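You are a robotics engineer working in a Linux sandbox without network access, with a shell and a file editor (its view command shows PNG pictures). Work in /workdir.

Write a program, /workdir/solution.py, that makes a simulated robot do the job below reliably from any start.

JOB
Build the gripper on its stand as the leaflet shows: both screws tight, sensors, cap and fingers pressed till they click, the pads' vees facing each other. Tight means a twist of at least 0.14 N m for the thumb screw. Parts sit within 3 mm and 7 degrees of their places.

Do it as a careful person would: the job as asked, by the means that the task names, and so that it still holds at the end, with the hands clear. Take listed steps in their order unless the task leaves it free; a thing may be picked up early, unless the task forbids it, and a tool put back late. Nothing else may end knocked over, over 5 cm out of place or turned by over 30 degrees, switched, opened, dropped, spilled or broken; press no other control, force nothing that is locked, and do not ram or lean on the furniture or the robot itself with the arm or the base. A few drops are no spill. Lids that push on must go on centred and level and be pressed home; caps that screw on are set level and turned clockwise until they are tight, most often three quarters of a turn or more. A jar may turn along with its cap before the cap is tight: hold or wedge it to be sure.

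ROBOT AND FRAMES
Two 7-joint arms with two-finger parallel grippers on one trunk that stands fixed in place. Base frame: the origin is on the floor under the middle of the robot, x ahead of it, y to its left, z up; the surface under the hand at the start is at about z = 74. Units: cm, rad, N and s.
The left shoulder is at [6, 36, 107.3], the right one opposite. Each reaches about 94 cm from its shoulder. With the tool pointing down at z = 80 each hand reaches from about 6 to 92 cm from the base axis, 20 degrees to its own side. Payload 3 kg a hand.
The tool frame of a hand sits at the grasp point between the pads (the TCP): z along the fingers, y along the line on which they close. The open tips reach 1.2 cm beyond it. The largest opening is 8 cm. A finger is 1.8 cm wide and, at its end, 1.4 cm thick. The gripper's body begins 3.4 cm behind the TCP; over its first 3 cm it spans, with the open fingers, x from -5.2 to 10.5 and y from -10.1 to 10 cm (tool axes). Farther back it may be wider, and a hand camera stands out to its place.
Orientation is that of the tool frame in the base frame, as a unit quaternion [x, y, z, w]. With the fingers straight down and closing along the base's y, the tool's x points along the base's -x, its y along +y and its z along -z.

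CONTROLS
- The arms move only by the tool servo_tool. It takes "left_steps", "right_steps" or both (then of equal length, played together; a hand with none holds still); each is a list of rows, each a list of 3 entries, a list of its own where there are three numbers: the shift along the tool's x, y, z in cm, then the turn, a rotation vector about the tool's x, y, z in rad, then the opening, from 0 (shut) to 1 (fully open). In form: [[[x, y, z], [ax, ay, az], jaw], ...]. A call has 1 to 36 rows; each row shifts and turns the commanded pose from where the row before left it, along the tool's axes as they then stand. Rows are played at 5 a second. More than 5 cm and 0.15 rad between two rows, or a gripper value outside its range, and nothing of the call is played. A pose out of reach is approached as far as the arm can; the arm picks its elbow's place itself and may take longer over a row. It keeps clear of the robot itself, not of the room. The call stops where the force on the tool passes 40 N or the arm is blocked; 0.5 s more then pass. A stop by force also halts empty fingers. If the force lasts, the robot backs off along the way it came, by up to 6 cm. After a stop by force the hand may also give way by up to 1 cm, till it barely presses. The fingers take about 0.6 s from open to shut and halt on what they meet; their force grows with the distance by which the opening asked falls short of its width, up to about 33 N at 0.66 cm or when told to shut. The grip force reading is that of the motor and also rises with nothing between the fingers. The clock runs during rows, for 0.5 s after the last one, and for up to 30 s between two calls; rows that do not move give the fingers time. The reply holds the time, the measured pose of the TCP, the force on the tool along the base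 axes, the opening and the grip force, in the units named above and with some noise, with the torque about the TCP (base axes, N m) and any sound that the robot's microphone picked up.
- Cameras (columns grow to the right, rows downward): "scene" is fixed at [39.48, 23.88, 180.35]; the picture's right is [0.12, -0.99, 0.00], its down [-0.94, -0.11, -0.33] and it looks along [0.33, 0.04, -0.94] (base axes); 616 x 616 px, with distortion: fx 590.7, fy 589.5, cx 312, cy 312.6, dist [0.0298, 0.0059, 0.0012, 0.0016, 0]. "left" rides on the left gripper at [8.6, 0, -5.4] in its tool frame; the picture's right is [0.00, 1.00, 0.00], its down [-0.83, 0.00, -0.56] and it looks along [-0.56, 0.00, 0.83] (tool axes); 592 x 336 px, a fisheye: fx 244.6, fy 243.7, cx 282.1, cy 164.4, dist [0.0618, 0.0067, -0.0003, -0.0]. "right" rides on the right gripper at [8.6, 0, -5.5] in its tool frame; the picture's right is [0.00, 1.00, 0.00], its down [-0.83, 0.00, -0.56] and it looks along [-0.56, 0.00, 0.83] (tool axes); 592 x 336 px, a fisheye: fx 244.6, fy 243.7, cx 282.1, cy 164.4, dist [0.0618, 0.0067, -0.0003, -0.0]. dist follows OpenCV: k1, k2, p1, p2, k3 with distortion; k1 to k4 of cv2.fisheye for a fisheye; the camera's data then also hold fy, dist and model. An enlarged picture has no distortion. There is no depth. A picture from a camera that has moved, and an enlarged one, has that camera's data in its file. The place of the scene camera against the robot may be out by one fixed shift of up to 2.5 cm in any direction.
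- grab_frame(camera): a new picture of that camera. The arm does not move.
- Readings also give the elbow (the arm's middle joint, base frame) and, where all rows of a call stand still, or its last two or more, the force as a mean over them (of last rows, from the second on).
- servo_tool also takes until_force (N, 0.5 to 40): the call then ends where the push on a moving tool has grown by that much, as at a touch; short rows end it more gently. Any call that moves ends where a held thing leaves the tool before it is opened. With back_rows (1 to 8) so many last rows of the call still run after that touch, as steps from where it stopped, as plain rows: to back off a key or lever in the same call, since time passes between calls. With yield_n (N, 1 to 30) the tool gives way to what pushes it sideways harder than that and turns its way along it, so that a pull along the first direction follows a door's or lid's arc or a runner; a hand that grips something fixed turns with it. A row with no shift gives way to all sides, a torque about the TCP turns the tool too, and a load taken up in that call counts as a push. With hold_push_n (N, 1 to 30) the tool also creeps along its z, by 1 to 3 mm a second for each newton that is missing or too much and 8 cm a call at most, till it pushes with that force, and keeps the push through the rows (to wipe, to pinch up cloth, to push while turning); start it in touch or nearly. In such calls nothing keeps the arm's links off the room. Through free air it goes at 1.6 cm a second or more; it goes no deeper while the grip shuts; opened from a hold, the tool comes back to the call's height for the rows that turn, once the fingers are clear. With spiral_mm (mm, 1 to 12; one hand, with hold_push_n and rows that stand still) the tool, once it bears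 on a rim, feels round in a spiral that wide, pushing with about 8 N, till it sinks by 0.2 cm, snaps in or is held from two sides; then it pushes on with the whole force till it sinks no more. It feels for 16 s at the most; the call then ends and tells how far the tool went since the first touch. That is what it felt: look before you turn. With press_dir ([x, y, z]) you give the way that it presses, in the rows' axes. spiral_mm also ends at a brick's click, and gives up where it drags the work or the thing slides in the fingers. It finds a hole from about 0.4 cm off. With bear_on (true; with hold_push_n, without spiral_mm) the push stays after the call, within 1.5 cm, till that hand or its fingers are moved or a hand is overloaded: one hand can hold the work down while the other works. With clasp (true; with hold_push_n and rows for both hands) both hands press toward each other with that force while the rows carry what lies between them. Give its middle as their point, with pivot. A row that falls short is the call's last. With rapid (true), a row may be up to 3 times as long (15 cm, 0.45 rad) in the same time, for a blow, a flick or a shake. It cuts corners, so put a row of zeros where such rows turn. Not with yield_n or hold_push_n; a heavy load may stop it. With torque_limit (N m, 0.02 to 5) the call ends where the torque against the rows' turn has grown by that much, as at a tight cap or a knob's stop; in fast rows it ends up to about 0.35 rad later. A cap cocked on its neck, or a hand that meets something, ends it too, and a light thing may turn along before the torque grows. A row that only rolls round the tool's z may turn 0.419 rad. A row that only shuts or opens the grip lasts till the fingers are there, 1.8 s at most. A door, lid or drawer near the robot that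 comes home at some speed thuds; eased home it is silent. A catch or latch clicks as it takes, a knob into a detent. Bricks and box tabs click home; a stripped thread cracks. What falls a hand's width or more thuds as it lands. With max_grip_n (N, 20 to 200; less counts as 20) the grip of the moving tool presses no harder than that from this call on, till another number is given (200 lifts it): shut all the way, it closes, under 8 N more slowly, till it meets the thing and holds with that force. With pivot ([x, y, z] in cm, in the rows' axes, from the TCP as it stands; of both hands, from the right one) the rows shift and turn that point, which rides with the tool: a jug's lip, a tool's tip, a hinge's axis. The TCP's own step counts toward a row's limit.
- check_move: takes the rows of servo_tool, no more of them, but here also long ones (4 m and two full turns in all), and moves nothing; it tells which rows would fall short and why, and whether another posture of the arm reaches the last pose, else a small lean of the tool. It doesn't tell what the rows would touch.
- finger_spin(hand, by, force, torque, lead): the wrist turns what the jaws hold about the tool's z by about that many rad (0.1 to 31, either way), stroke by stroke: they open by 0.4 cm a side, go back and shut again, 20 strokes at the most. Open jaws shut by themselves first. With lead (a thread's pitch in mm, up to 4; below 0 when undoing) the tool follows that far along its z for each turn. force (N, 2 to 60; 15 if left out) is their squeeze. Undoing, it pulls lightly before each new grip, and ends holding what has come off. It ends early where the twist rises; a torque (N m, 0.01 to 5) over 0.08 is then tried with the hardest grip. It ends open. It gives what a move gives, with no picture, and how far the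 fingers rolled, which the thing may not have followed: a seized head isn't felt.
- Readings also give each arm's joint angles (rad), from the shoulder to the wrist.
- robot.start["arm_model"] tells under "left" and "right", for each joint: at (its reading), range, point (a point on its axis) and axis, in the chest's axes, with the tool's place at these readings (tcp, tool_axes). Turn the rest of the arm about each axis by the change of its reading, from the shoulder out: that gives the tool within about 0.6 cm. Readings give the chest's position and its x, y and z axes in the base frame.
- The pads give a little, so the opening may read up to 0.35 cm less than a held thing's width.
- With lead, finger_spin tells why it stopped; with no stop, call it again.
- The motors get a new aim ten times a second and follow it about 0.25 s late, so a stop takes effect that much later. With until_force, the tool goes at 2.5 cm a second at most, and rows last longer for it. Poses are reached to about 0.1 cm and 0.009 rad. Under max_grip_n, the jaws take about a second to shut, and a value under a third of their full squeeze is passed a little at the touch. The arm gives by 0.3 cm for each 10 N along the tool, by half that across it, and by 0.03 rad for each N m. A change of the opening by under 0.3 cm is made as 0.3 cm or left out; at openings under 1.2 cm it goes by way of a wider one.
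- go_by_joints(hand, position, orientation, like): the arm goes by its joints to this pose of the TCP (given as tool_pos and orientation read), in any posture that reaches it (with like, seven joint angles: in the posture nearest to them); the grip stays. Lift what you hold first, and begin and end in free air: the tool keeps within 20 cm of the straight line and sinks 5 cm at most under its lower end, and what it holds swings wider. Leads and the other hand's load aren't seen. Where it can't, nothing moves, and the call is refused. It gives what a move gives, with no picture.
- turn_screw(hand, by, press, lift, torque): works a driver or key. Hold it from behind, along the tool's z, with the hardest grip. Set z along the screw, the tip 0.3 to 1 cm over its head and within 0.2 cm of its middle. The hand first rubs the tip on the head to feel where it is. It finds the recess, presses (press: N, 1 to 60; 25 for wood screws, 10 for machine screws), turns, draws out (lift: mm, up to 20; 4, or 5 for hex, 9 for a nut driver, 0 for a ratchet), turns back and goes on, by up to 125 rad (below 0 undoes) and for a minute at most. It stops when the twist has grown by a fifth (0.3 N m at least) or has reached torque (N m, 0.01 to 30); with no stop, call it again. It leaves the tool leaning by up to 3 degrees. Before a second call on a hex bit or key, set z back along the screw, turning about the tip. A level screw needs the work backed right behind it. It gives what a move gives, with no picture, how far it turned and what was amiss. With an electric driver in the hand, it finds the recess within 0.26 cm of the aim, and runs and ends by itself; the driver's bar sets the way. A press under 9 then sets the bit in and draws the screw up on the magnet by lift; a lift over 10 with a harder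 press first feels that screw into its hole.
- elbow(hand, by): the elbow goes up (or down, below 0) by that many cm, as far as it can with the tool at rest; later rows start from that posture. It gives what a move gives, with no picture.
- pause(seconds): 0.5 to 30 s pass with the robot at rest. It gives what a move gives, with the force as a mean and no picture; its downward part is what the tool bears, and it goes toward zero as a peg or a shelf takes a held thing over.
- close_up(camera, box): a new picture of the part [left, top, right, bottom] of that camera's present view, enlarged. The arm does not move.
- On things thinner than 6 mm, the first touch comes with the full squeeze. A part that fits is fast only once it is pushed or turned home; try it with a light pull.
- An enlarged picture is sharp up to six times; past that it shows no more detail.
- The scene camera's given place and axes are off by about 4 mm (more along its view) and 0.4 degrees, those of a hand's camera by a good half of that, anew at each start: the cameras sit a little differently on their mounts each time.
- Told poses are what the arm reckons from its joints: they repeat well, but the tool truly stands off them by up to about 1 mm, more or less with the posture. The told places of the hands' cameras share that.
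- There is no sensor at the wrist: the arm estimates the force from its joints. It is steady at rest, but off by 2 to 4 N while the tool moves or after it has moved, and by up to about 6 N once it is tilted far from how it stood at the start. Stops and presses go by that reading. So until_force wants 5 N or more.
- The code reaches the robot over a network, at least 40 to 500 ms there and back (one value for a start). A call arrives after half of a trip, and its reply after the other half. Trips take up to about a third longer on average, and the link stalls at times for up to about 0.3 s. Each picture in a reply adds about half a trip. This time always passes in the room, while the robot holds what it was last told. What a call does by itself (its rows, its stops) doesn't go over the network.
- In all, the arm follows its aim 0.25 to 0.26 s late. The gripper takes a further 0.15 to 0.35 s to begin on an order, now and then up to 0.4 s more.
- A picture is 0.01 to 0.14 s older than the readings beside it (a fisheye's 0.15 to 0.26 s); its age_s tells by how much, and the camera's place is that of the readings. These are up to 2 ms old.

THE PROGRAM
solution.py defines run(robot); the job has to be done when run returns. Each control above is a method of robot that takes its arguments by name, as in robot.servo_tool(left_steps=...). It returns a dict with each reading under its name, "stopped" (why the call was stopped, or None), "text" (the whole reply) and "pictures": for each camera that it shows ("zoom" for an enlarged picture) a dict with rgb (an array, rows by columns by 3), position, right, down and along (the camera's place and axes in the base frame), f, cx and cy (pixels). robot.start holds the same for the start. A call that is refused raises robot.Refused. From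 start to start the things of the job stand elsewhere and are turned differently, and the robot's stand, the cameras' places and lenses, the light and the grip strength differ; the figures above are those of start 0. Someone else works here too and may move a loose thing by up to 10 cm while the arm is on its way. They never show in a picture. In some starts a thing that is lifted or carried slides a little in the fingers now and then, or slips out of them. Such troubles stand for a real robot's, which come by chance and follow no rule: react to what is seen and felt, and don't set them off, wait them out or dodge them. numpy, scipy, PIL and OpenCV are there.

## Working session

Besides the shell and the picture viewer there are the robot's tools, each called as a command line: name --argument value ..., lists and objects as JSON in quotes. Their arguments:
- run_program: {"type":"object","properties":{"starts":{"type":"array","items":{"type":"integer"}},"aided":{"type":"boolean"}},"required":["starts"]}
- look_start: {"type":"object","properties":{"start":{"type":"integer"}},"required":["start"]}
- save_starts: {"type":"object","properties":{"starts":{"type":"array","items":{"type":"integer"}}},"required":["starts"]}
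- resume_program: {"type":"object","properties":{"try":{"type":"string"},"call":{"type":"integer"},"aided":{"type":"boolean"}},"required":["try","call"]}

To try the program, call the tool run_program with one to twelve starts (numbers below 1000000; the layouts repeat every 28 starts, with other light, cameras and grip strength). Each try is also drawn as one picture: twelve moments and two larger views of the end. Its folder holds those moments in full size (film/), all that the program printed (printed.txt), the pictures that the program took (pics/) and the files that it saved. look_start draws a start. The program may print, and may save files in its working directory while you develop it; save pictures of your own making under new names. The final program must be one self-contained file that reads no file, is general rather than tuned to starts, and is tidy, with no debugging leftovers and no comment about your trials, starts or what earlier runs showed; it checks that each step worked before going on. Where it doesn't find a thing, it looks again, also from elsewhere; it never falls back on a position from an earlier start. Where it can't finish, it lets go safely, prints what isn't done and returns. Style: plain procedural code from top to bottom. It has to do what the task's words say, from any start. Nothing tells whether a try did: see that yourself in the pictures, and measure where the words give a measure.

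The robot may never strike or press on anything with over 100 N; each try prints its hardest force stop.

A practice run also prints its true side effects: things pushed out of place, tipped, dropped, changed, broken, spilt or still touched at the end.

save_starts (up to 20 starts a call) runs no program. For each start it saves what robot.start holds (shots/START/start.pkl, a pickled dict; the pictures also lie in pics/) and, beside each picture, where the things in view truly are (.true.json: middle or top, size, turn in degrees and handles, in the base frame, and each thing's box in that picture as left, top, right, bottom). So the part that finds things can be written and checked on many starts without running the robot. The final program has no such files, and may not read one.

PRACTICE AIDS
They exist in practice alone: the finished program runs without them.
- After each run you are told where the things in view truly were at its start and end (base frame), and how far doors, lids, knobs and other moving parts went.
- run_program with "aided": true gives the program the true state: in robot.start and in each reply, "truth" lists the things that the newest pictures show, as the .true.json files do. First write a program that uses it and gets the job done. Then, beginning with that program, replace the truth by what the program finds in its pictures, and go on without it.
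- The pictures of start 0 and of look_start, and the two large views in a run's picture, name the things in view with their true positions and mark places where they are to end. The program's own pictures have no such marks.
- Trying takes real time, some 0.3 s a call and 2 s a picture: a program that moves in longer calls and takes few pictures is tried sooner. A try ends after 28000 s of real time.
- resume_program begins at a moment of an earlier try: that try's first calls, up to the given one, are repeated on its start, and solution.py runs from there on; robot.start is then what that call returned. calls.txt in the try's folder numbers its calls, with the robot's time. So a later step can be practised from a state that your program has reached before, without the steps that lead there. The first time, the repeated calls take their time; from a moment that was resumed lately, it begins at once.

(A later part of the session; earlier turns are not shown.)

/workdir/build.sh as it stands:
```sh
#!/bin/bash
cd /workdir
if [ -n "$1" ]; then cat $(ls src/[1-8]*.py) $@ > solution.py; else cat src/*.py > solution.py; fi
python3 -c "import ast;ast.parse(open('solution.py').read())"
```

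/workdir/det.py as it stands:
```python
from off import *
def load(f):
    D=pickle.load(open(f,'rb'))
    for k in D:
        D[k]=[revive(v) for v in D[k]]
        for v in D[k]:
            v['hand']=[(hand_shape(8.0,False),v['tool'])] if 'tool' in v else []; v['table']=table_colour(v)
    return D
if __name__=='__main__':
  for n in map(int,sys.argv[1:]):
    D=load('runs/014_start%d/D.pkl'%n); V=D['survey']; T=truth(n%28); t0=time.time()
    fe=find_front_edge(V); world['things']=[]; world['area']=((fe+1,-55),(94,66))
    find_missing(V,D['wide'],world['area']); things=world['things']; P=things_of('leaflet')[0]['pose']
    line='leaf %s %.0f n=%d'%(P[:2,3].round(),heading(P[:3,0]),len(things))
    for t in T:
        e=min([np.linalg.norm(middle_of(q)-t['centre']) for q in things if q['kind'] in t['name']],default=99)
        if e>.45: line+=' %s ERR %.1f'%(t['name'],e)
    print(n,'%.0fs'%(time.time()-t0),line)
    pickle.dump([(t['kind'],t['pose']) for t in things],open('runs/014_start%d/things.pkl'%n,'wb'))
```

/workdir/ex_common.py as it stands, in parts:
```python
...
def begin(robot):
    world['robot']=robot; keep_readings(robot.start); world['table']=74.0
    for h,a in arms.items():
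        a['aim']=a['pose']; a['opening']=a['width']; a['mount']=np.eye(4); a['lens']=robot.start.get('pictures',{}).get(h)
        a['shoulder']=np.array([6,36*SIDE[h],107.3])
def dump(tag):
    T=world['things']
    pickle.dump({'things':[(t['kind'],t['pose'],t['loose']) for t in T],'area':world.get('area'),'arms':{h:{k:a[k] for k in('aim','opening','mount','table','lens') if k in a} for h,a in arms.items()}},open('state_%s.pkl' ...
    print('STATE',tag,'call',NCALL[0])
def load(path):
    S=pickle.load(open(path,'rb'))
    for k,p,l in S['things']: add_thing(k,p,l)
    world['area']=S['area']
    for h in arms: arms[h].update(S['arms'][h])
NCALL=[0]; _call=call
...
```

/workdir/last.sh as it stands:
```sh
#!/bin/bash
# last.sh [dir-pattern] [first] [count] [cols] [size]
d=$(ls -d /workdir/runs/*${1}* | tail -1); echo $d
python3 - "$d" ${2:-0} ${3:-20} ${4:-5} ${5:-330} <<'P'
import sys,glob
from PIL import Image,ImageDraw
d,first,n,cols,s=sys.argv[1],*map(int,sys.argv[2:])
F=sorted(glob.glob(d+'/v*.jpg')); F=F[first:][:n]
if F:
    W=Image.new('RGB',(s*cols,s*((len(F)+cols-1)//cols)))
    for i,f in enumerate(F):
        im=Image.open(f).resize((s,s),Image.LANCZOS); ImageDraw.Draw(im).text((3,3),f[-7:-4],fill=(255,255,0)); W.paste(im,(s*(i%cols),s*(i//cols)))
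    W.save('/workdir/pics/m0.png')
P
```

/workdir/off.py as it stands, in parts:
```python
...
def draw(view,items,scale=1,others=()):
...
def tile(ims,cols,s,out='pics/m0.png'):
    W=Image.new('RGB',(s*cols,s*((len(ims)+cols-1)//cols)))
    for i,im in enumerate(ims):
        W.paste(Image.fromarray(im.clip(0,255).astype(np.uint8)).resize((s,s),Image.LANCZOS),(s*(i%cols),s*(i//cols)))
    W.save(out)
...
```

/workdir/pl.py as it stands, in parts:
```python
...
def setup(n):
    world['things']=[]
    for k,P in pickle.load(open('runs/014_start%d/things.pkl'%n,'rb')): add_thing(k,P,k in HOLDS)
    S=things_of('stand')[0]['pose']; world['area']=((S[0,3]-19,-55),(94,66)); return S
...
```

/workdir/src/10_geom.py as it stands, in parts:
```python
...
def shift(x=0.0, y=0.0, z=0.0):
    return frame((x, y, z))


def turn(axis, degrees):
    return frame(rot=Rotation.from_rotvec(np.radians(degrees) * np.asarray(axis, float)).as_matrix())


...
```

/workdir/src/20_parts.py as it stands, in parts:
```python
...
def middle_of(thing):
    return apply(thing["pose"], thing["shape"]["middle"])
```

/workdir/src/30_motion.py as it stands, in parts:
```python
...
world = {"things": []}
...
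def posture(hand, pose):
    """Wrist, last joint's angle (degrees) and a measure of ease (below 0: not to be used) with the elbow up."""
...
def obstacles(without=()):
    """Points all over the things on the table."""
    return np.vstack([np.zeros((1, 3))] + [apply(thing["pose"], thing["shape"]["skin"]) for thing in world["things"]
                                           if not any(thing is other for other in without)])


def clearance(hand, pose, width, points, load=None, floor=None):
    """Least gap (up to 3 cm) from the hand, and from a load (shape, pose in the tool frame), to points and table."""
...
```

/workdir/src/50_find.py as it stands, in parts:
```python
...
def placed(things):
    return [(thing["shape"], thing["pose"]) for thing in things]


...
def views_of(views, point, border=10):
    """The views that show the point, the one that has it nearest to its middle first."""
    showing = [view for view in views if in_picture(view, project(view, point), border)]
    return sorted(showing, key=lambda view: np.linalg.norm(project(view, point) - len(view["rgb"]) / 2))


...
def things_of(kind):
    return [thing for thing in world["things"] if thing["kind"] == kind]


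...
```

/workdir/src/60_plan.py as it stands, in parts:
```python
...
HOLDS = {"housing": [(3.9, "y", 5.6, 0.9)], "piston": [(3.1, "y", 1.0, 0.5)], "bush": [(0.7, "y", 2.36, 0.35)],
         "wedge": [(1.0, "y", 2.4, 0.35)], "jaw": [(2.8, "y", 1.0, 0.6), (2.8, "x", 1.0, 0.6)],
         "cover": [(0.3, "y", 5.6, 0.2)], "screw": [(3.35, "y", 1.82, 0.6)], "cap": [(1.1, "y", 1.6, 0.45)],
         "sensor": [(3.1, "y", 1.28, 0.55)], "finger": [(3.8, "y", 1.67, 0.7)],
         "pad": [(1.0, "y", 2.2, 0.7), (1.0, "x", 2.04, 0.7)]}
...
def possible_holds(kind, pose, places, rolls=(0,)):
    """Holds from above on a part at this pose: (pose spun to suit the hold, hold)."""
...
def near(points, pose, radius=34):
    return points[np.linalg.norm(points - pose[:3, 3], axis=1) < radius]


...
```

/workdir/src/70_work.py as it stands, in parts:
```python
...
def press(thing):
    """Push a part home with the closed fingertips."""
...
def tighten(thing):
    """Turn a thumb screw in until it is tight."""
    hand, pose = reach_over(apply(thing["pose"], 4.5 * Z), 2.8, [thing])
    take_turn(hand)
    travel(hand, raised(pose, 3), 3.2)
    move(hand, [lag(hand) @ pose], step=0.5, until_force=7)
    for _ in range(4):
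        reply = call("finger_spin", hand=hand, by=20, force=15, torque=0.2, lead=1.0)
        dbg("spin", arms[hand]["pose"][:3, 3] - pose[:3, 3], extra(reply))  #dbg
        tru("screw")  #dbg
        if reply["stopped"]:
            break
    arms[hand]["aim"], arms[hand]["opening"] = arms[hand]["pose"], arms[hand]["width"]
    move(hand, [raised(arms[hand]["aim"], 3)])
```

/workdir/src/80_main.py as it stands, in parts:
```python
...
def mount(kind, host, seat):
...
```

```bash
cd /workdir && head -30 runs/017_start11/printed.txt | cut -c1-200; grep -n "left the tool" runs/017_start11/calls.txt | cut -c1-200; tail -3 runs/017_start11/calls.txt | cut -c1-200; ./last.sh 017 0 20 5 330
```

```text
STATE survey call 29
housing left 0
  look housing 0.81 [0.04 0.13 0.03]
  at part [-0.04 -0.07 -0.06] None
  in hand [-0.08  0.08  0.34] [-0.02  0.28 -0.05] (0.85 441.58)
  host [ 0.1   0.1  -0.01] [-0.    0.02 -0.  ] (0.85 96.87)
  entry [0.04 0.04 1.31] lag [-0.09 -0.07 -0.04]
  down [ 0.06 -0.01  0.19] [ 0.8 -0.9 -5.6] ['stopped in row 5 (left hand): FORCE']
     TRUTH [('housing', [72.0, 5.0, 79.4], 90.0, 0)]
piston left 0
  look piston 0.57 [ 0.13  0.15 -0.01]
  at part [-0.02  0.08 -0.03] None
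  in hand [-0.04  0.02 -0.01] [-0.03  0.04  0.01] (0.72 110.37)
  host [0.05 0.08 0.05] [-0.06  0.    0.17] (0.75 329.27)
  entry [-0.05  0.11  4.24] lag [ 0.05 -0.01 -0.  ]
  down [ 0.02 -0.01  0.02] [-0.8  1.2  3.3] []
     TRUTH [('piston', [71.9, 4.9, 79.8], -157.0, 0)]
bush left 0
  look bush 0.79 [0.09 0.16 0.04]
  at part [-0.02 -0.02 -0.09] None
  in hand [-0.05 -0.    0.01] [-0.04  0.43  0.  ] (0.80 74.38)
  host [-0.07 -0.02  0.04] [-0.   -0.05 -0.02] (0.78 265.58)
  entry [0.03 0.01 2.79] lag [ 0.05 -0.13 -0.07]
  down [ 0.01 -0.04  0.8 ] [0.9 0.2 0.8] []
     TRUTH [('bush', [71.9, 5.0, 79.9], -40.0, 0)]
wedge left 0
  look wedge 0.93 [-0.02  0.07 -0.01]
  at part [-0.03  0.02 -0.08] None
  in hand [0.   0.04 0.02] [-0.1   3.3   0.44] (0.82 93.38)
  host [ 0.  -0.1 -0. ] [ 0.01 -0.07 -0.14] (0.76 187.05)
135 265.2 s servo_tool
136 266.4 s servo_tool
137 266.4 s grab_frame
/workdir/runs/017_start11
```

View /workdir/pics/m0.png

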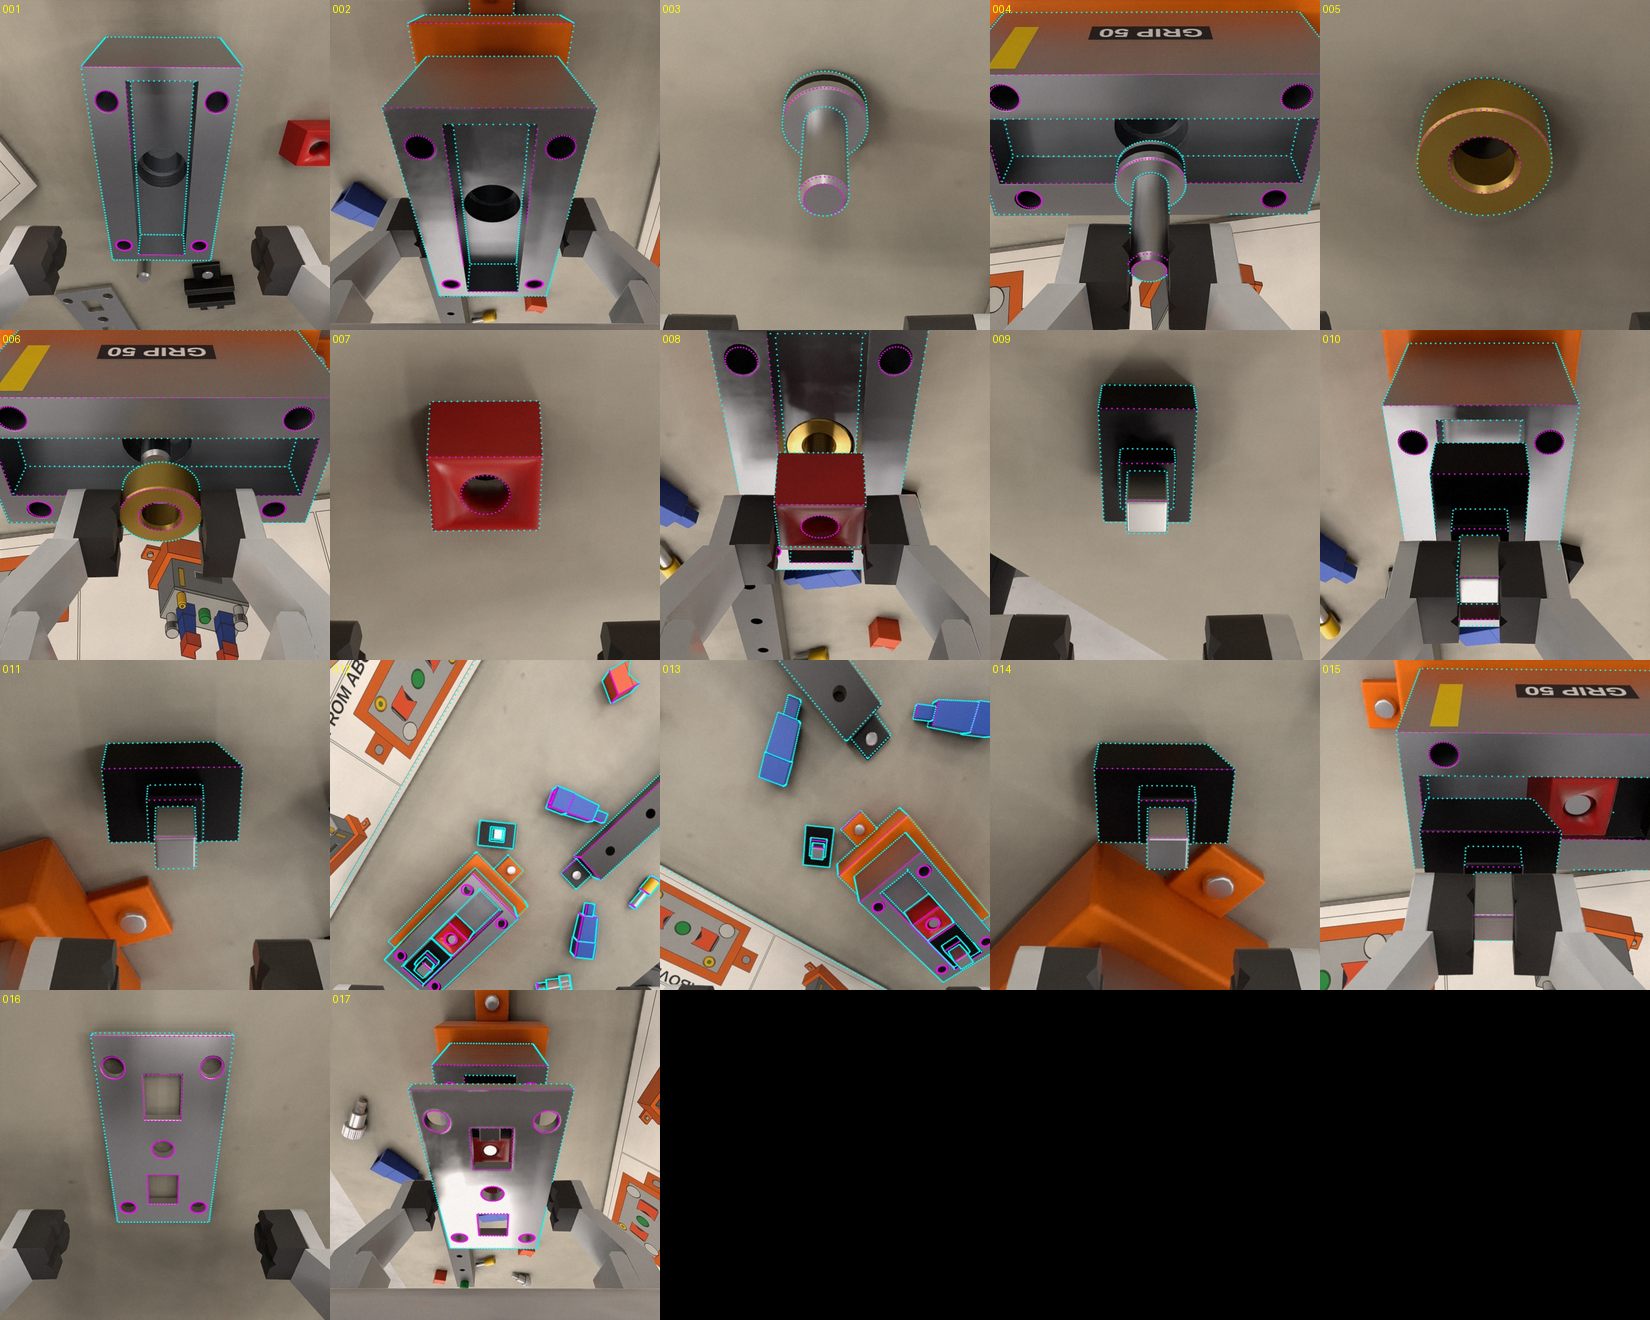

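```bash
cd /workdir && cat > ex.py <<'E'
def run(robot):
    begin(robot); load('/workdir/runs/017_start11/state_cover.pkl'); world['busy']='left'; NCALL[0]=137
    H=things_of('housing')[0]; C=things_of('cover')[0]
    if C['pose'][1,0]>0: C['pose']=C['pose']@turn(Z,180)
    for s in(-1,1):
        t=mount('screw',C,shift(s*4.2,s*2.05,-0.7))
        dump('screw%d'%s)
        tighten(t)
    dump('screws')
E
./build.sh ex_common.py ex.py
```

```text
(no output)
```

resume_program --try "017_start11" --call 137 --aided true

```text
start 11: the program ran to its end; ended at 607 s after 43 calls; force stops 0; side effects: none; picture: runs/018_start11/film.png
truly, at the start (base frame, cm): gripper housing middle [71.9, 21.6, 76.4], turned -100.0 degrees; steel piston middle [74.8, 30.6, 75.8], turned -144.0 degrees; brass bush middle [62.9, 35.7, 74.5], turned -25.0 degrees; red wedge middle [63.2, 23.4, 74.6], turned 170.0 degrees; base jaw middle [58.8, 13.9, 75.6], turned 42.0 degrees; orange vee pad middle [77.4, -22.0, 74.9], turned 72.0 degrees; base jaw middle [76.4, -5.7, 75.6], turned 71.0 degrees; orange vee pad middle [61.4, -33.7, 74.9], turned 71.0 degrees; cover plate middle [81.9, 42.2, 74.2], turned -87.0 degrees; blue finger middle [61.4, -4.1, 74.9], turned -51.0 degrees; blue finger middle [71.7, -11.9, 74.9], turned -155.0 degrees; thumb screw middle [58.9, 3.1, 74.7], turned 113.0 degrees; yellow sensor middle [60.1, -11.2, 74.6], turned 101.0 degrees; thumb screw middle [77.5, -34.8, 74.7], turned -158.0 degrees; yellow sensor middle [70.5, -27.9, 74.6], turned -153.0 degrees; grease cap middle [66.7, -31.0, 77.0], turned -90.0 degrees
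truly, at the end (base frame, cm): gripper housing middle [72.0, 5.0, 79.4], turned 89.0 degrees; steel piston middle [72.0, 5.0, 79.8], turned -157.0 degrees; brass bush middle [72.0, 5.0, 79.9], turned -41.0 degrees; red wedge middle [72.0, 5.0, 81.0], turned -90.0 degrees; base jaw middle [72.1, 7.9, 82.0], turned 89.0 degrees; orange vee pad middle [77.4, -22.0, 74.9], turned 72.0 degrees; base jaw middle [72.0, 2.2, 82.0], turned -91.0 degrees; orange vee pad middle [61.4, -33.7, 74.9], turned 71.0 degrees; cover plate middle [72.1, 5.0, 82.0], turned 89.0 degrees; blue finger middle [61.4, -4.1, 74.9], turned -51.0 degrees; blue finger middle [71.7, -11.9, 74.9], turned -155.0 degrees; thumb screw middle [74.0, 0.8, 83.0], turned -136.0 degrees; yellow sensor middle [60.1, -11.2, 74.6], turned 101.0 degrees; thumb screw middle [70.0, 9.2, 83.0], turned 73.0 degrees; yellow sensor middle [70.5, -27.9, 74.6], turned -153.0 degrees; grease cap middle [66.7, -31.0, 77.0], turned -90.0 degrees
screw right 66
  look screw 0.46 [-0.13 -0.03 -0.01]
  at part [-0.03 -0.06 -0.04] None
  in hand [-0.12  0.03 -0.09] [ 0.14 -2.42  0.33] (0.44 54.80)
  host [-0.1  -0.06 -0.  ] [-0.01 -0.    0.85] (0.71 104.36)
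  entry [0.04 0.09 1.59] lag [ 0.1   0.05 -0.02]
  down [0.01 0.01 0.58] [-0.2  0.5  2.1] []
     TRUTH [('screw', [58.9, 3.1, 74.7], 113.0, 81), ('screw', [69.9, 9.2, 83.7], 161.0, 0)]
STATE screw-1 call 152
  spin [ 0.09  0.14 -0.35] ['fingers rolled: 18.326', 'strokes: 7']
     TRUTH [('screw', [58.9, 3.1, 74.7], 113.0, 81), ('screw', [69.9, 9.2, 83.3], -170.0, 0)]
  spin [ 0.12  0.16 -0.66] ['fingers rolled: 14.87', 'strokes: 7', 'stopped: the twist at the wrist rose to the torque asked for']
     TRUTH [('screw', [58.9, 3.1, 74.7], 113.0, 81), ('screw', [70.0, 9.2, 83.0], 73.0, 0)]
screw right 80
  look screw 0.64 [ 0.04  0.23 -0.03]
  at part [-0.04  0.04 -0.03] None
  in hand [-0.29  0.01 -0.05] [ 0.08 -1.76  0.47] (0.69 76.00)
  host [ 0.27 -0.01 -0.01] [ 0.01 -0.02 -0.76] (0.79 143.77)
  entry [ 0.03 -0.02  1.54] lag [-0.05 -0.08 -0.1 ]
  down [0.   0.02 0.59] [ 0.6  2.  -0.2] []
     TRUTH [('screw', [74.1, 0.8, 83.7], -47.0, 0), ('screw', [70.0, 9.2, 83.0], 73.0, 0)]
STATE screw1 call 173
  spin [-0.16  0.05 -0.32] ['fingers rolled: 18.5', 'strokes: 7']
     TRUTH [('screw', [74.1, 0.8, 83.3], -28.0, 0), ('screw', [70.0, 9.2, 83.0], 74.0, 0)]
  spin [-0.16  0.02 -0.56] ['fingers rolled: 14.696', 'strokes: 8', 'stopped: the twist at the wrist rose to the torque asked for']
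     TRUTH [('screw', [74.0, 0.8, 83.0], -136.0, 0), ('screw', [70.0, 9.2, 83.0], 73.0, 0)]
STATE screws call 180
```

```bash
cd /workdir && sed -i 's/lead=1.0/lead=1.25/' src/70_work.py && cat > ex.py <<'E'
def run(robot):
    begin(robot); load('/workdir/runs/018_start11/state_screws.pkl'); world['busy']='right'; NCALL[0]=180
    H=things_of('housing')[0]; C=things_of('cover')[0]
    press(mount('cap',C,shift(0,0,0.1)))
    for s in(-1,1):
        t=mount('sensor',C,shift(s*4.2,-s*2.05,-1.52))
        press(t)
    dump('sensors')
    F=[]
    for J in things_of('jaw'):
        F.append(mount('finger',J,shift(z=2.05))); press(F[-1])
    dump('fingers')
    for f,J in zip(F,things_of('jaw')):
        f['pose']=J['pose']@shift(z=2.05)
        mount('pad',f,shift(z=4.6))
    dump('done')
E
./build.sh ex_common.py ex.py; tail -2 runs/018_start11/calls.txt
```

```text
179 606.3 s grab_frame
180 607.3 s servo_tool
```

resume_program --try "018_start11" --call 180 --aided true

```text
start 11: the program ran to its end; ended at 699 s after 161 calls; force stops 0; side effects: none; picture: runs/019_start11/film.png
truly, at the start (base frame, cm): gripper housing middle [71.9, 21.6, 76.4], turned -100.0 degrees; steel piston middle [74.8, 30.6, 75.8], turned -144.0 degrees; brass bush middle [62.9, 35.7, 74.5], turned -25.0 degrees; red wedge middle [63.2, 23.4, 74.6], turned 170.0 degrees; base jaw middle [58.8, 13.9, 75.6], turned 42.0 degrees; orange vee pad middle [77.4, -22.0, 74.9], turned 72.0 degrees; base jaw middle [76.4, -5.7, 75.6], turned 71.0 degrees; orange vee pad middle [61.4, -33.7, 74.9], turned 71.0 degrees; cover plate middle [81.9, 42.2, 74.2], turned -87.0 degrees; blue finger middle [61.4, -4.1, 74.9], turned -51.0 degrees; blue finger middle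 [71.7, -11.9, 74.9], turned -155.0 degrees; thumb screw middle [58.9, 3.1, 74.7], turned 113.0 degrees; yellow sensor middle [60.1, -11.2, 74.6], turned 101.0 degrees; thumb screw middle [77.5, -34.8, 74.7], turned -158.0 degrees; yellow sensor middle [70.5, -27.9, 74.6], turned -153.0 degrees; grease cap middle [66.7, -31.0, 77.0], turned -90.0 degrees
truly, at the end (base frame, cm): gripper housing middle [72.0, 5.0, 79.4], turned 91.0 degrees; steel piston middle [72.0, 4.9, 79.8], turned -153.0 degrees; red wedge middle [72.0, 4.8, 81.0], turned -89.0 degrees; base jaw middle [71.9, 7.6, 82.0], turned 91.0 degrees; orange vee pad middle [71.9, 7.3, 87.9], turned 90.0 degrees; base jaw middle [72.1, 2.0, 82.0], turned -89.0 degrees; orange vee pad middle [72.0, 2.2, 87.9], turned -90.0 degrees; cover plate middle [72.0, 5.0, 82.0], turned 91.0 degrees; blue finger middle [72.1, 2.1, 85.4], turned -90.0 degrees; blue finger middle [71.9, 7.5, 85.4], turned 90.0 degrees; thumb screw middle [58.9, 3.1, 74.7], turned 113.0 degrees; thumb screw middle [75.1, -31.9, 75.9], turned -76.0 degrees; yellow sensor middle [70.0, 0.7, 82.2], turned -104.0 degrees; grease cap middle [72.0, 5.0, 82.7], turned 173.0 degrees; leaflet middle [94.1, 4.9, 87.3], turned -79.0 degrees
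2 -0.08] [-2.3  0.7 22.4] ['heard: snap']
     TRUTH [('finger', [61.4, -4.1, 74.9], -51.0, 94), ('finger', [71.9, 7.5, 85.4], 90.0, 0)]
moving the finger right (2.95, 'z', 180, 90) [55.05 -5.  ]
  look finger 0.84 [0.2  0.06 0.03]
  at part [ 0.01  0.07 -0.04] stopped in row 4 (right hand): the force on the tool changed by as much as was asked; the commanded pose now lies on the row's line, as far along as the tool got
finger right 73
  look finger 0.71 [ 0.01 -0.21  0.06]
  at part [ 0.01 -0.06 -0.01] None
  in hand [-0.08  0.05 -0.08] [ 0.22 -0.73  0.47] (0.77 169.75)
  host [ 0.01 -0.09 -0.  ] [ 0.   -0.    0.05] (0.44 10.48)
  entry [0.01 0.04 1.66] lag [ 0.05 -0.03  0.01]
  down [ 0.01 -0.02  1.07] [-0.6  0.9 -0.7] ['stopped in row 4 (right hand): FORCE']
  spiral [ 0.21 -0.23 -0.11] [-1.2  1.6  0.7] ['the right tool went since the first touch: [0.19, -0.26, -1.18]', 'stopped in row 4 (right hand): it sank and bears again, or is held from two sides']
     TRUTH [('finger', [72.1, 1.9, 85.5], -90.0, 0), ('finger', [71.9, 7.6, 85.4], 90.0, 0)]
  press [ 0.11  0.06 -0.03] [-2.3 -1.8 18.6] ['heard: snap']
     TRUTH [('finger', [72.1, 1.9, 85.4], -90.0, 0), ('finger', [71.9, 7.6, 85.4], 90.0, 0)]
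STATE fingers call 313
pad right 0
  look pad 0.92 [0.07 0.12 0.  ]
  at part [-0.05  0.04  0.06] None
  in hand [ 0.    0.04 -0.04] [-0.18  0.4   0.19] (0.90 86.36)
  host [-0.18 -0.22 -0.  ] [-0.02 -0.02  0.49] (0.89 206.11)
  entry [0.04 0.04 1.75] lag [ 0.01  0.03 -0.04]
  down [0.07 0.04 1.29] [ 0.2 -0.2  1.7] ['stopped in row 4 (right hand): FORCE']
  spiral [-0.05 -0.23 -0.01] [0.7 0.  2.7] ['the right tool went since the first touch: [-0.15, -0.3, -1.29]', 'stopped in row 4 (right hand): it sank and bears again, or is held from two sides']
     TRUTH [('pad', [71.9, 7.3, 87.9], 90.0, 0), ('pad', [61.4, -33.7, 74.9], 71.0, 0)]
pad right 0
  look pad 0.85 [ 0.13 -0.01  0.01]
  at part [-0.01 -0.09 -0.03] None
  in hand [-0.02  0.05 -0.04] [0.11 1.52 0.15] (0.85 91.08)
  host [ 0.1  -0.11  0.  ] [ 0.02 -0.01 -0.28] (0.81 184.01)
  entry [-0.03  0.06  1.69] lag [ 0.03  0.07 -0.02]
  down [0.08 0.04 1.27] [0.8 0.2 1.7] ['stopped in row 3 (right hand): FORCE']
  spiral [-0.02  0.42 -0.01] [-0.5  0.5  0.9] ['the right tool went since the first touch: [-0.1, 0.38, -1.27]', 'stopped in row 4 (right hand): it sank and bears again, or is held from two sides']
     TRUTH [('pad', [71.9, 7.3, 87.9], 90.0, 0), ('pad', [72.0, 2.2, 87.9], -90.0, 0)]
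STATE done call 341
```

```bash
cd /workdir && cut -c1-230 runs/019_start11/printed.txt | head -75; sed -n '136,142p;178,183p' runs/019_start11/calls.txt; ./last.sh 019 0 24 6 280
```

```text
cap right 0
Setback: no free way for the right hand
  missing []
cap right 0
  look cap 0.82 [0.12 0.04 0.09]
  at part [-0.07  0.    0.07] None
  in hand [-0.13  0.02  0.01] [ 0.09  1.18 -0.  ] (0.53 62.65)
  host [-0.09  0.02 -0.  ] [-0.03 -0.04 -0.12] (0.89 126.04)
  entry [-0.03  0.    0.85] lag [ 0.28 -0.05  0.13]
  down [-0.01 -0.02  0.16] [-0.6  0.8  1.4] ['stopped in row 4 (right hand): FORCE']
     TRUTH [('cap', [72.0, 5.0, 82.8], 172.0, 0)]
  press [0.07 0.02 0.07] [-8.2 -5.1 21.8] ['heard: snap']
     TRUTH [('cap', [72.0, 5.0, 82.7], 172.0, 0)]
moving the sensor left (3.1, 'y', 0, -90) [ 59.65 -11.55]
  look sensor 0.78 [ 0.23  0.04 -0.01]
  at part [-0.08  0.06 -0.02] None
sensor left 70
  look sensor 0.05 [0.13 0.06 0.  ]
Setback: the sensor is not where it was
  gone sensor 0.28
  missing []
sensor left 76
  look sensor 0.73 [0.26 0.05 0.  ]
  at part [-0.05  0.02 -0.03] None
  in hand [-0.19  0.   -0.06] [-0.03 -0.39 -0.12] (0.82 55.49)
  host [-0.06  0.14 -0.  ] [ 0.    0.   -0.25] (0.83 98.34)
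  entry [-0.   -0.    2.39] lag [-0.22 -0.25 -0.21]
  down [-0.01  0.01  0.4 ] [2.1 1.2 2.4] []
     TRUTH [('sensor', [74.1, 9.2, 82.3], 125.0, 0), ('sensor', [70.5, -27.9, 74.6], -153.0, 90)]
  press [0.05 0.13 0.06] [-8.2  4.6 24.6] ['heard: snap']
     TRUTH [('sensor', [74.1, 9.2, 82.2], 125.0, 0), ('sensor', [70.5, -27.9, 74.6], -153.0, 90)]
sensor right 76
  look sensor 0.70 [ 0.06 -0.14 -0.03]
  at part [-0.04  0.   -0.03] None
  in hand [-0.17  0.06 -0.02] [-0.   -0.2  -0.02] (0.82 56.81)
  host [ 0.03 -0.11  0.  ] [ 0.   -0.   -0.03] (0.59 75.39)
  entry [-0.05  0.03  2.44] lag [-0.09  0.06  0.05]
  down [0.04 0.01 0.41] [-0.5  0.7  0.3] []
     TRUTH [('sensor', [74.1, 9.2, 82.2], 125.0, 0), ('sensor', [70.0, 0.8, 82.3], -105.0, 0)]
  press [0.06 0.07 0.1 ] [-5.6 -4.4 22.8] ['heard: snap']
     TRUTH [('sensor', [74.1, 9.2, 82.2], 125.0, 0), ('sensor', [70.0, 0.8, 82.2], -104.0, 0)]
STATE sensors call 262
finger left 79
  look finger 0.83 [0.08 0.03 0.  ]
  at part [-0.02  0.03  0.04] None
  in hand [ 0.06 -0.   -0.01] [-0.26 -0.14 -0.36] (0.85 175.21)
  host [ 0.   -0.08  0.  ] [ 0.    0.   -0.04] (0.60 21.53)
  entry [0.03 0.02 1.65] lag [-0.01  0.05  0.12]
  down [-0.05 -0.02  1.14] [0.1 2.1 1.8] ['stopped in row 4 (left hand): FORCE']
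  spiral [-0.23 -0.31  0.09] [5.5 5.2 9.6] ['the left tool went since the first touch: [-0.24, -0.27, 0.06]']
     TRUTH [('finger', [61.4, -4.1, 74.9], -51.0, 94), ('finger', [71.9, 7.5, 85.5], 90.0, 0)]
  press [ 0.07 -0.02 -0.08] [-2.3  0.7 22.4] ['heard: snap']
     TRUTH [('finger', [61.4, -4.1, 74.9], -51.0, 94), ('finger', [71.9, 7.5, 85.4], 90.0, 0)]
moving the finger right (2.95, 'z', 180, 90) [55.05 -5.  ]
  look finger 0.84 [0.2  0.06 0.03]
  at part [ 0.01  0.07 -0.04] stopped in row 4 (right hand): the force on the tool changed by as much as was asked; the commanded pose now lies on the row's line, as far along as the tool got
finger right 73
  look finger 0.71 [ 0.01 -0.21  0.06]
  at part [ 0.01 -0.06 -0.01] None
  in hand [-0.08  0.05 -0.08] [ 0.22 -0.73  0.47] (0.77 169.75)
  host [ 0.01 -0.09 -0.  ] [ 0.   -0.    0.05] (0.44 10.48)
  entry [0.01 0.04 1.66] lag [ 0.05 -0.03  0.01]
  down [ 0.01 -0.02  1.07] [-0.6  0.9 -0.7] ['stopped in row 4 (right hand): FORCE']
  spiral [ 0.21 -0.23 -0.11] [-1.2  1.6  0.7] ['the right tool went since the first touch: [0.19, -0.26, -1.18]', 'stopped in row 4 (right hand): it sank and bears again, or is held from two sides']
     TRUTH [('finger', [72.1, 1.9, 85.5], -90.0, 0), ('finger', [71.9, 7.6, 85.4], 90.0, 0)]
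  press [ 0.11  0.06 -0.03] [-2.3 -1.8 18.6] ['heard: snap']
     TRUTH [('finger', [72.1, 1.9, 85.4], -90.0, 0), ('finger', [71.9, 7.6, 85.4], 90.0, 0)]
STATE fingers call 313
pad right 0
  look pad 0.92 [0.07 0.12 0.  ]
  at part [-0.05  0.04  0.06] None
  in hand [ 0.    0.04 -0.04] [-0.18  0.4   0.19] (0.90 86.36)
  host [-0.18 -0.22 -0.  ] [-0.02 -0.02  0.49] (0.89 206.11)
  entry [0.04 0.04 1.75] lag [ 0.01  0.03 -0.04]
  down [0.07 0.04 1.29] [ 0.2 -0.2  1.7] ['stopped in row 4 (right hand): FORCE']
136 266.4 s servo_tool
137 266.4 s grab_frame
138 271.2 s servo_tool
139 276.6 s servo_tool
140 276.7 s close_up
141 277.9 s servo_tool
142 279.7 s servo_tool
178 325.8 s finger_spin
179 325.8 s grab_frame
180 327.3 s servo_tool
181 329.3 s servo_tool
182 330.5 s servo_tool
183 333.4 s servo_tool
/workdir/runs/019_start11
```

View /workdir/pics/m0.png

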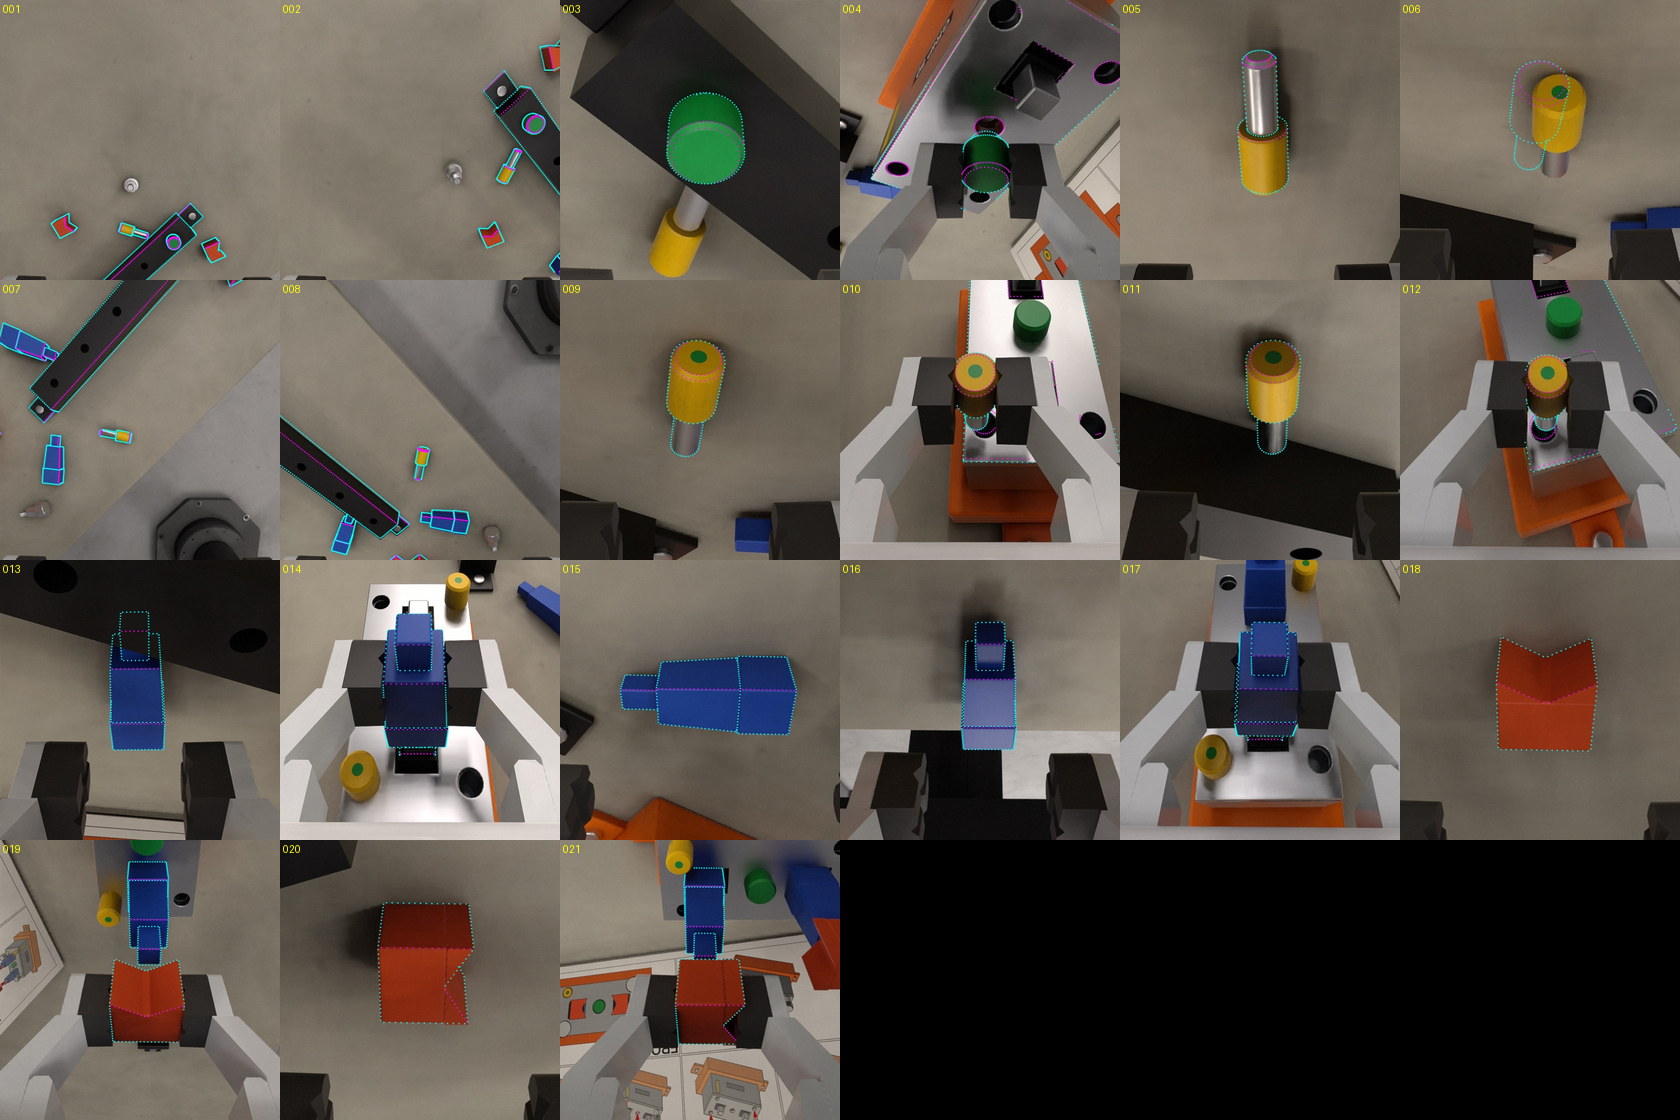

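View /workdir/runs/019_start11/film.png

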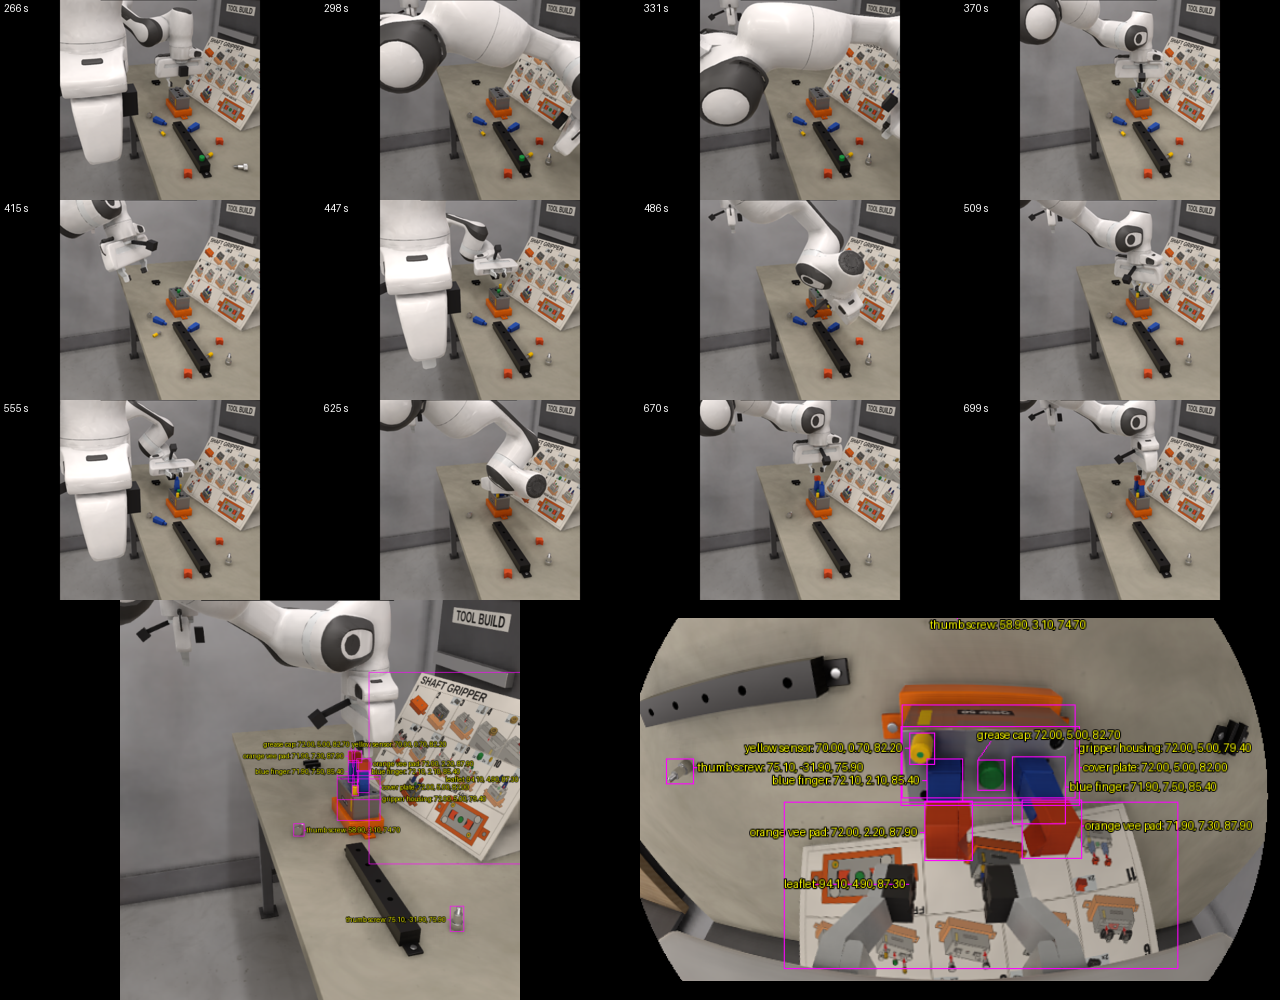

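```bash
cd /workdir && ls runs/019_start11/ runs/019_start11/film | tr '\n' ' '; python3 -c "
import json
d=json.load(open('shots/11/pics/000_scene.true.json')); print(d.keys())
for t in d['things']: print({k:v for k,v in t.items() if k not in('box',)})
" | cut -c1-220 | head -22
```

```text
runs/019_start11/: calls.txt film film.png pics printed.txt solution.py state_done.pkl state_fingers.pkl state_sensors.pkl v001.jpg v002.jpg v003.jpg v004.jpg v005.jpg v006.jpg v007.jpg v008.jpg v009.jpg v010.jpg v011.jpg v012.jpg v013.jpg v014.jpg v015.jpg v016.jpg v017.jpg v018.jpg v019.jpg v020.jpg v021.jpg  runs/019_start11/film: 00_266s.png 01_298s.png 02_331s.png 03_370s.png 04_415s.png 05_447s.png 06_486s.png 07_509s.png 08_555s.png 09_625s.png 10_670s.png 11_699s.png dict_keys(['time_s', 'things'])
{'name': 'gripper housing', 'centre': [71.9, 21.6, 76.4], 'size': [11.0, 5.6, 4.8], 'yaw': -100.0, 'tilt': 0, 'foot_top_z': [74.0, 78.8]}
{'name': 'steel piston', 'centre': [74.8, 30.6, 75.8], 'size': [2.0, 2.0, 3.6], 'yaw': -144.0, 'tilt': 0, 'foot_top_z': [74.0, 77.6]}
{'name': 'brass bush', 'centre': [62.9, 35.7, 74.5], 'size': [2.4, 2.4, 1.0], 'yaw': -25.0, 'tilt': 0, 'foot_top_z': [74.0, 75.0]}
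{'name': 'red wedge', 'centre': [63.2, 23.4, 74.6], 'size': [3.2, 2.4, 1.3], 'yaw': 170.0, 'tilt': 0, 'foot_top_z': [74.0, 75.3]}
{'name': 'base jaw', 'centre': [58.8, 13.9, 75.6], 'size': [3.7, 2.5, 3.3], 'yaw': 42.0, 'tilt': 0, 'foot_top_z': [74.0, 77.3]}
{'name': 'orange vee pad', 'centre': [77.4, -22.0, 74.9], 'size': [2.0, 2.2, 1.8], 'yaw': 72.0, 'tilt': 0, 'foot_top_z': [74.0, 75.8]}
{'name': 'base jaw', 'centre': [76.4, -5.7, 75.6], 'size': [3.7, 2.5, 3.3], 'yaw': 71.0, 'tilt': 0, 'foot_top_z': [74.0, 77.3]}
{'name': 'orange vee pad', 'centre': [61.4, -33.7, 74.9], 'size': [2.0, 2.2, 1.8], 'yaw': 71.0, 'tilt': 0, 'foot_top_z': [74.0, 75.8]}
{'name': 'cover plate', 'centre': [81.9, 42.2, 74.2], 'size': [11.0, 5.6, 0.5], 'yaw': -87.0, 'tilt': 0, 'foot_top_z': [74.0, 74.5]}
{'name': 'blue finger', 'centre': [61.4, -4.1, 74.9], 'size': [2.0, 2.0, 5.9], 'yaw': -51.0, 'tilt': 94, 'foot_top_z': [73.7, 76.1]}
{'name': 'blue finger', 'centre': [71.7, -11.9, 74.9], 'size': [2.0, 2.0, 5.9], 'yaw': -155.0, 'tilt': 94, 'foot_top_z': [73.7, 76.1]}
{'name': 'thumb screw', 'centre': [58.9, 3.1, 74.7], 'size': [1.8, 1.8, 3.9], 'yaw': 113.0, 'tilt': 81, 'foot_top_z': [73.4, 76.1]}
{'name': 'yellow sensor', 'centre': [60.1, -11.2, 74.6], 'size': [1.3, 1.3, 3.8], 'yaw': 101.0, 'tilt': 90, 'foot_top_z': [74.0, 75.3]}
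{'name': 'thumb screw', 'centre': [77.5, -34.8, 74.7], 'size': [1.8, 1.8, 3.9], 'yaw': -158.0, 'tilt': 81, 'foot_top_z': [73.4, 76.1]}
{'name': 'yellow sensor', 'centre': [70.5, -27.9, 74.6], 'size': [1.3, 1.3, 3.8], 'yaw': -153.0, 'tilt': 90, 'foot_top_z': [74.0, 75.3]}
{'name': 'grease cap', 'centre': [66.7, -31.0, 77.0], 'size': [1.6, 1.6, 1.6], 'yaw': -90.0, 'tilt': 0, 'foot_top_z': [76.2, 77.8]}
```

```bash
cd /workdir && cat > t.py <<'E'
from pl import *
import det
S=setup(29); t=things_of('cover')[0]; print(t['pose'].round(2), things_of('rest')[0]['pose'][:3,3])
P=near(obstacles([t]),t['pose'])
for spun,h in possible_holds('cover',t['pose'],HOLDS['cover'],(0,6,-6)):
    tool=spun@h['grasp']
    if abs(h['angle'])<15: print(h['name'],h['roll'],round(h['depth'],2),round(posture('left',tool)[2],2),round(clearance('left',tool,6.3,P,floor=73),2))
D=det.load('runs/014_start29/D.pkl'); V=views_of(D['survey'],middle_of(t))
tile([draw(v,placed(world['things'])) for v in V[:2]],2,592)
E
python3 t.py
```

```text
[[-0.24 -0.97  0.   82.02]
 [ 0.97 -0.24 -0.   49.93]
 [ 0.   -0.    1.   73.98]
 [ 0.    0.    0.    1.  ]] [75.46 48.55 74.04]
(0.3, 'y', 0, 0) 0.0 0.2 1.16 -0.2
(0.3, 'y', 0, -7) 0.0 0.12 0.85 -0.2
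(0.3, 'y', 0, 7) 0.0 0.13 1.21 -0.2
(0.3, 'y', 0, -14) 0.0 0.03 0.4 -0.18
(0.3, 'y', 0, 14) 0.0 0.03 1.17 -0.2
(0.3, 'y', 0, 0) 0.0 0.2 1.16 -0.2
(0.3, 'y', 0, -7) 0.0 0.13 1.21 -0.2
(0.3, 'y', 0, 7) 0.0 0.12 1.05 -0.2
(0.3, 'y', 0, -14) 0.0 0.03 1.17 -0.2
(0.3, 'y', 0, 14) 0.0 0.03 0.86 -0.18
```

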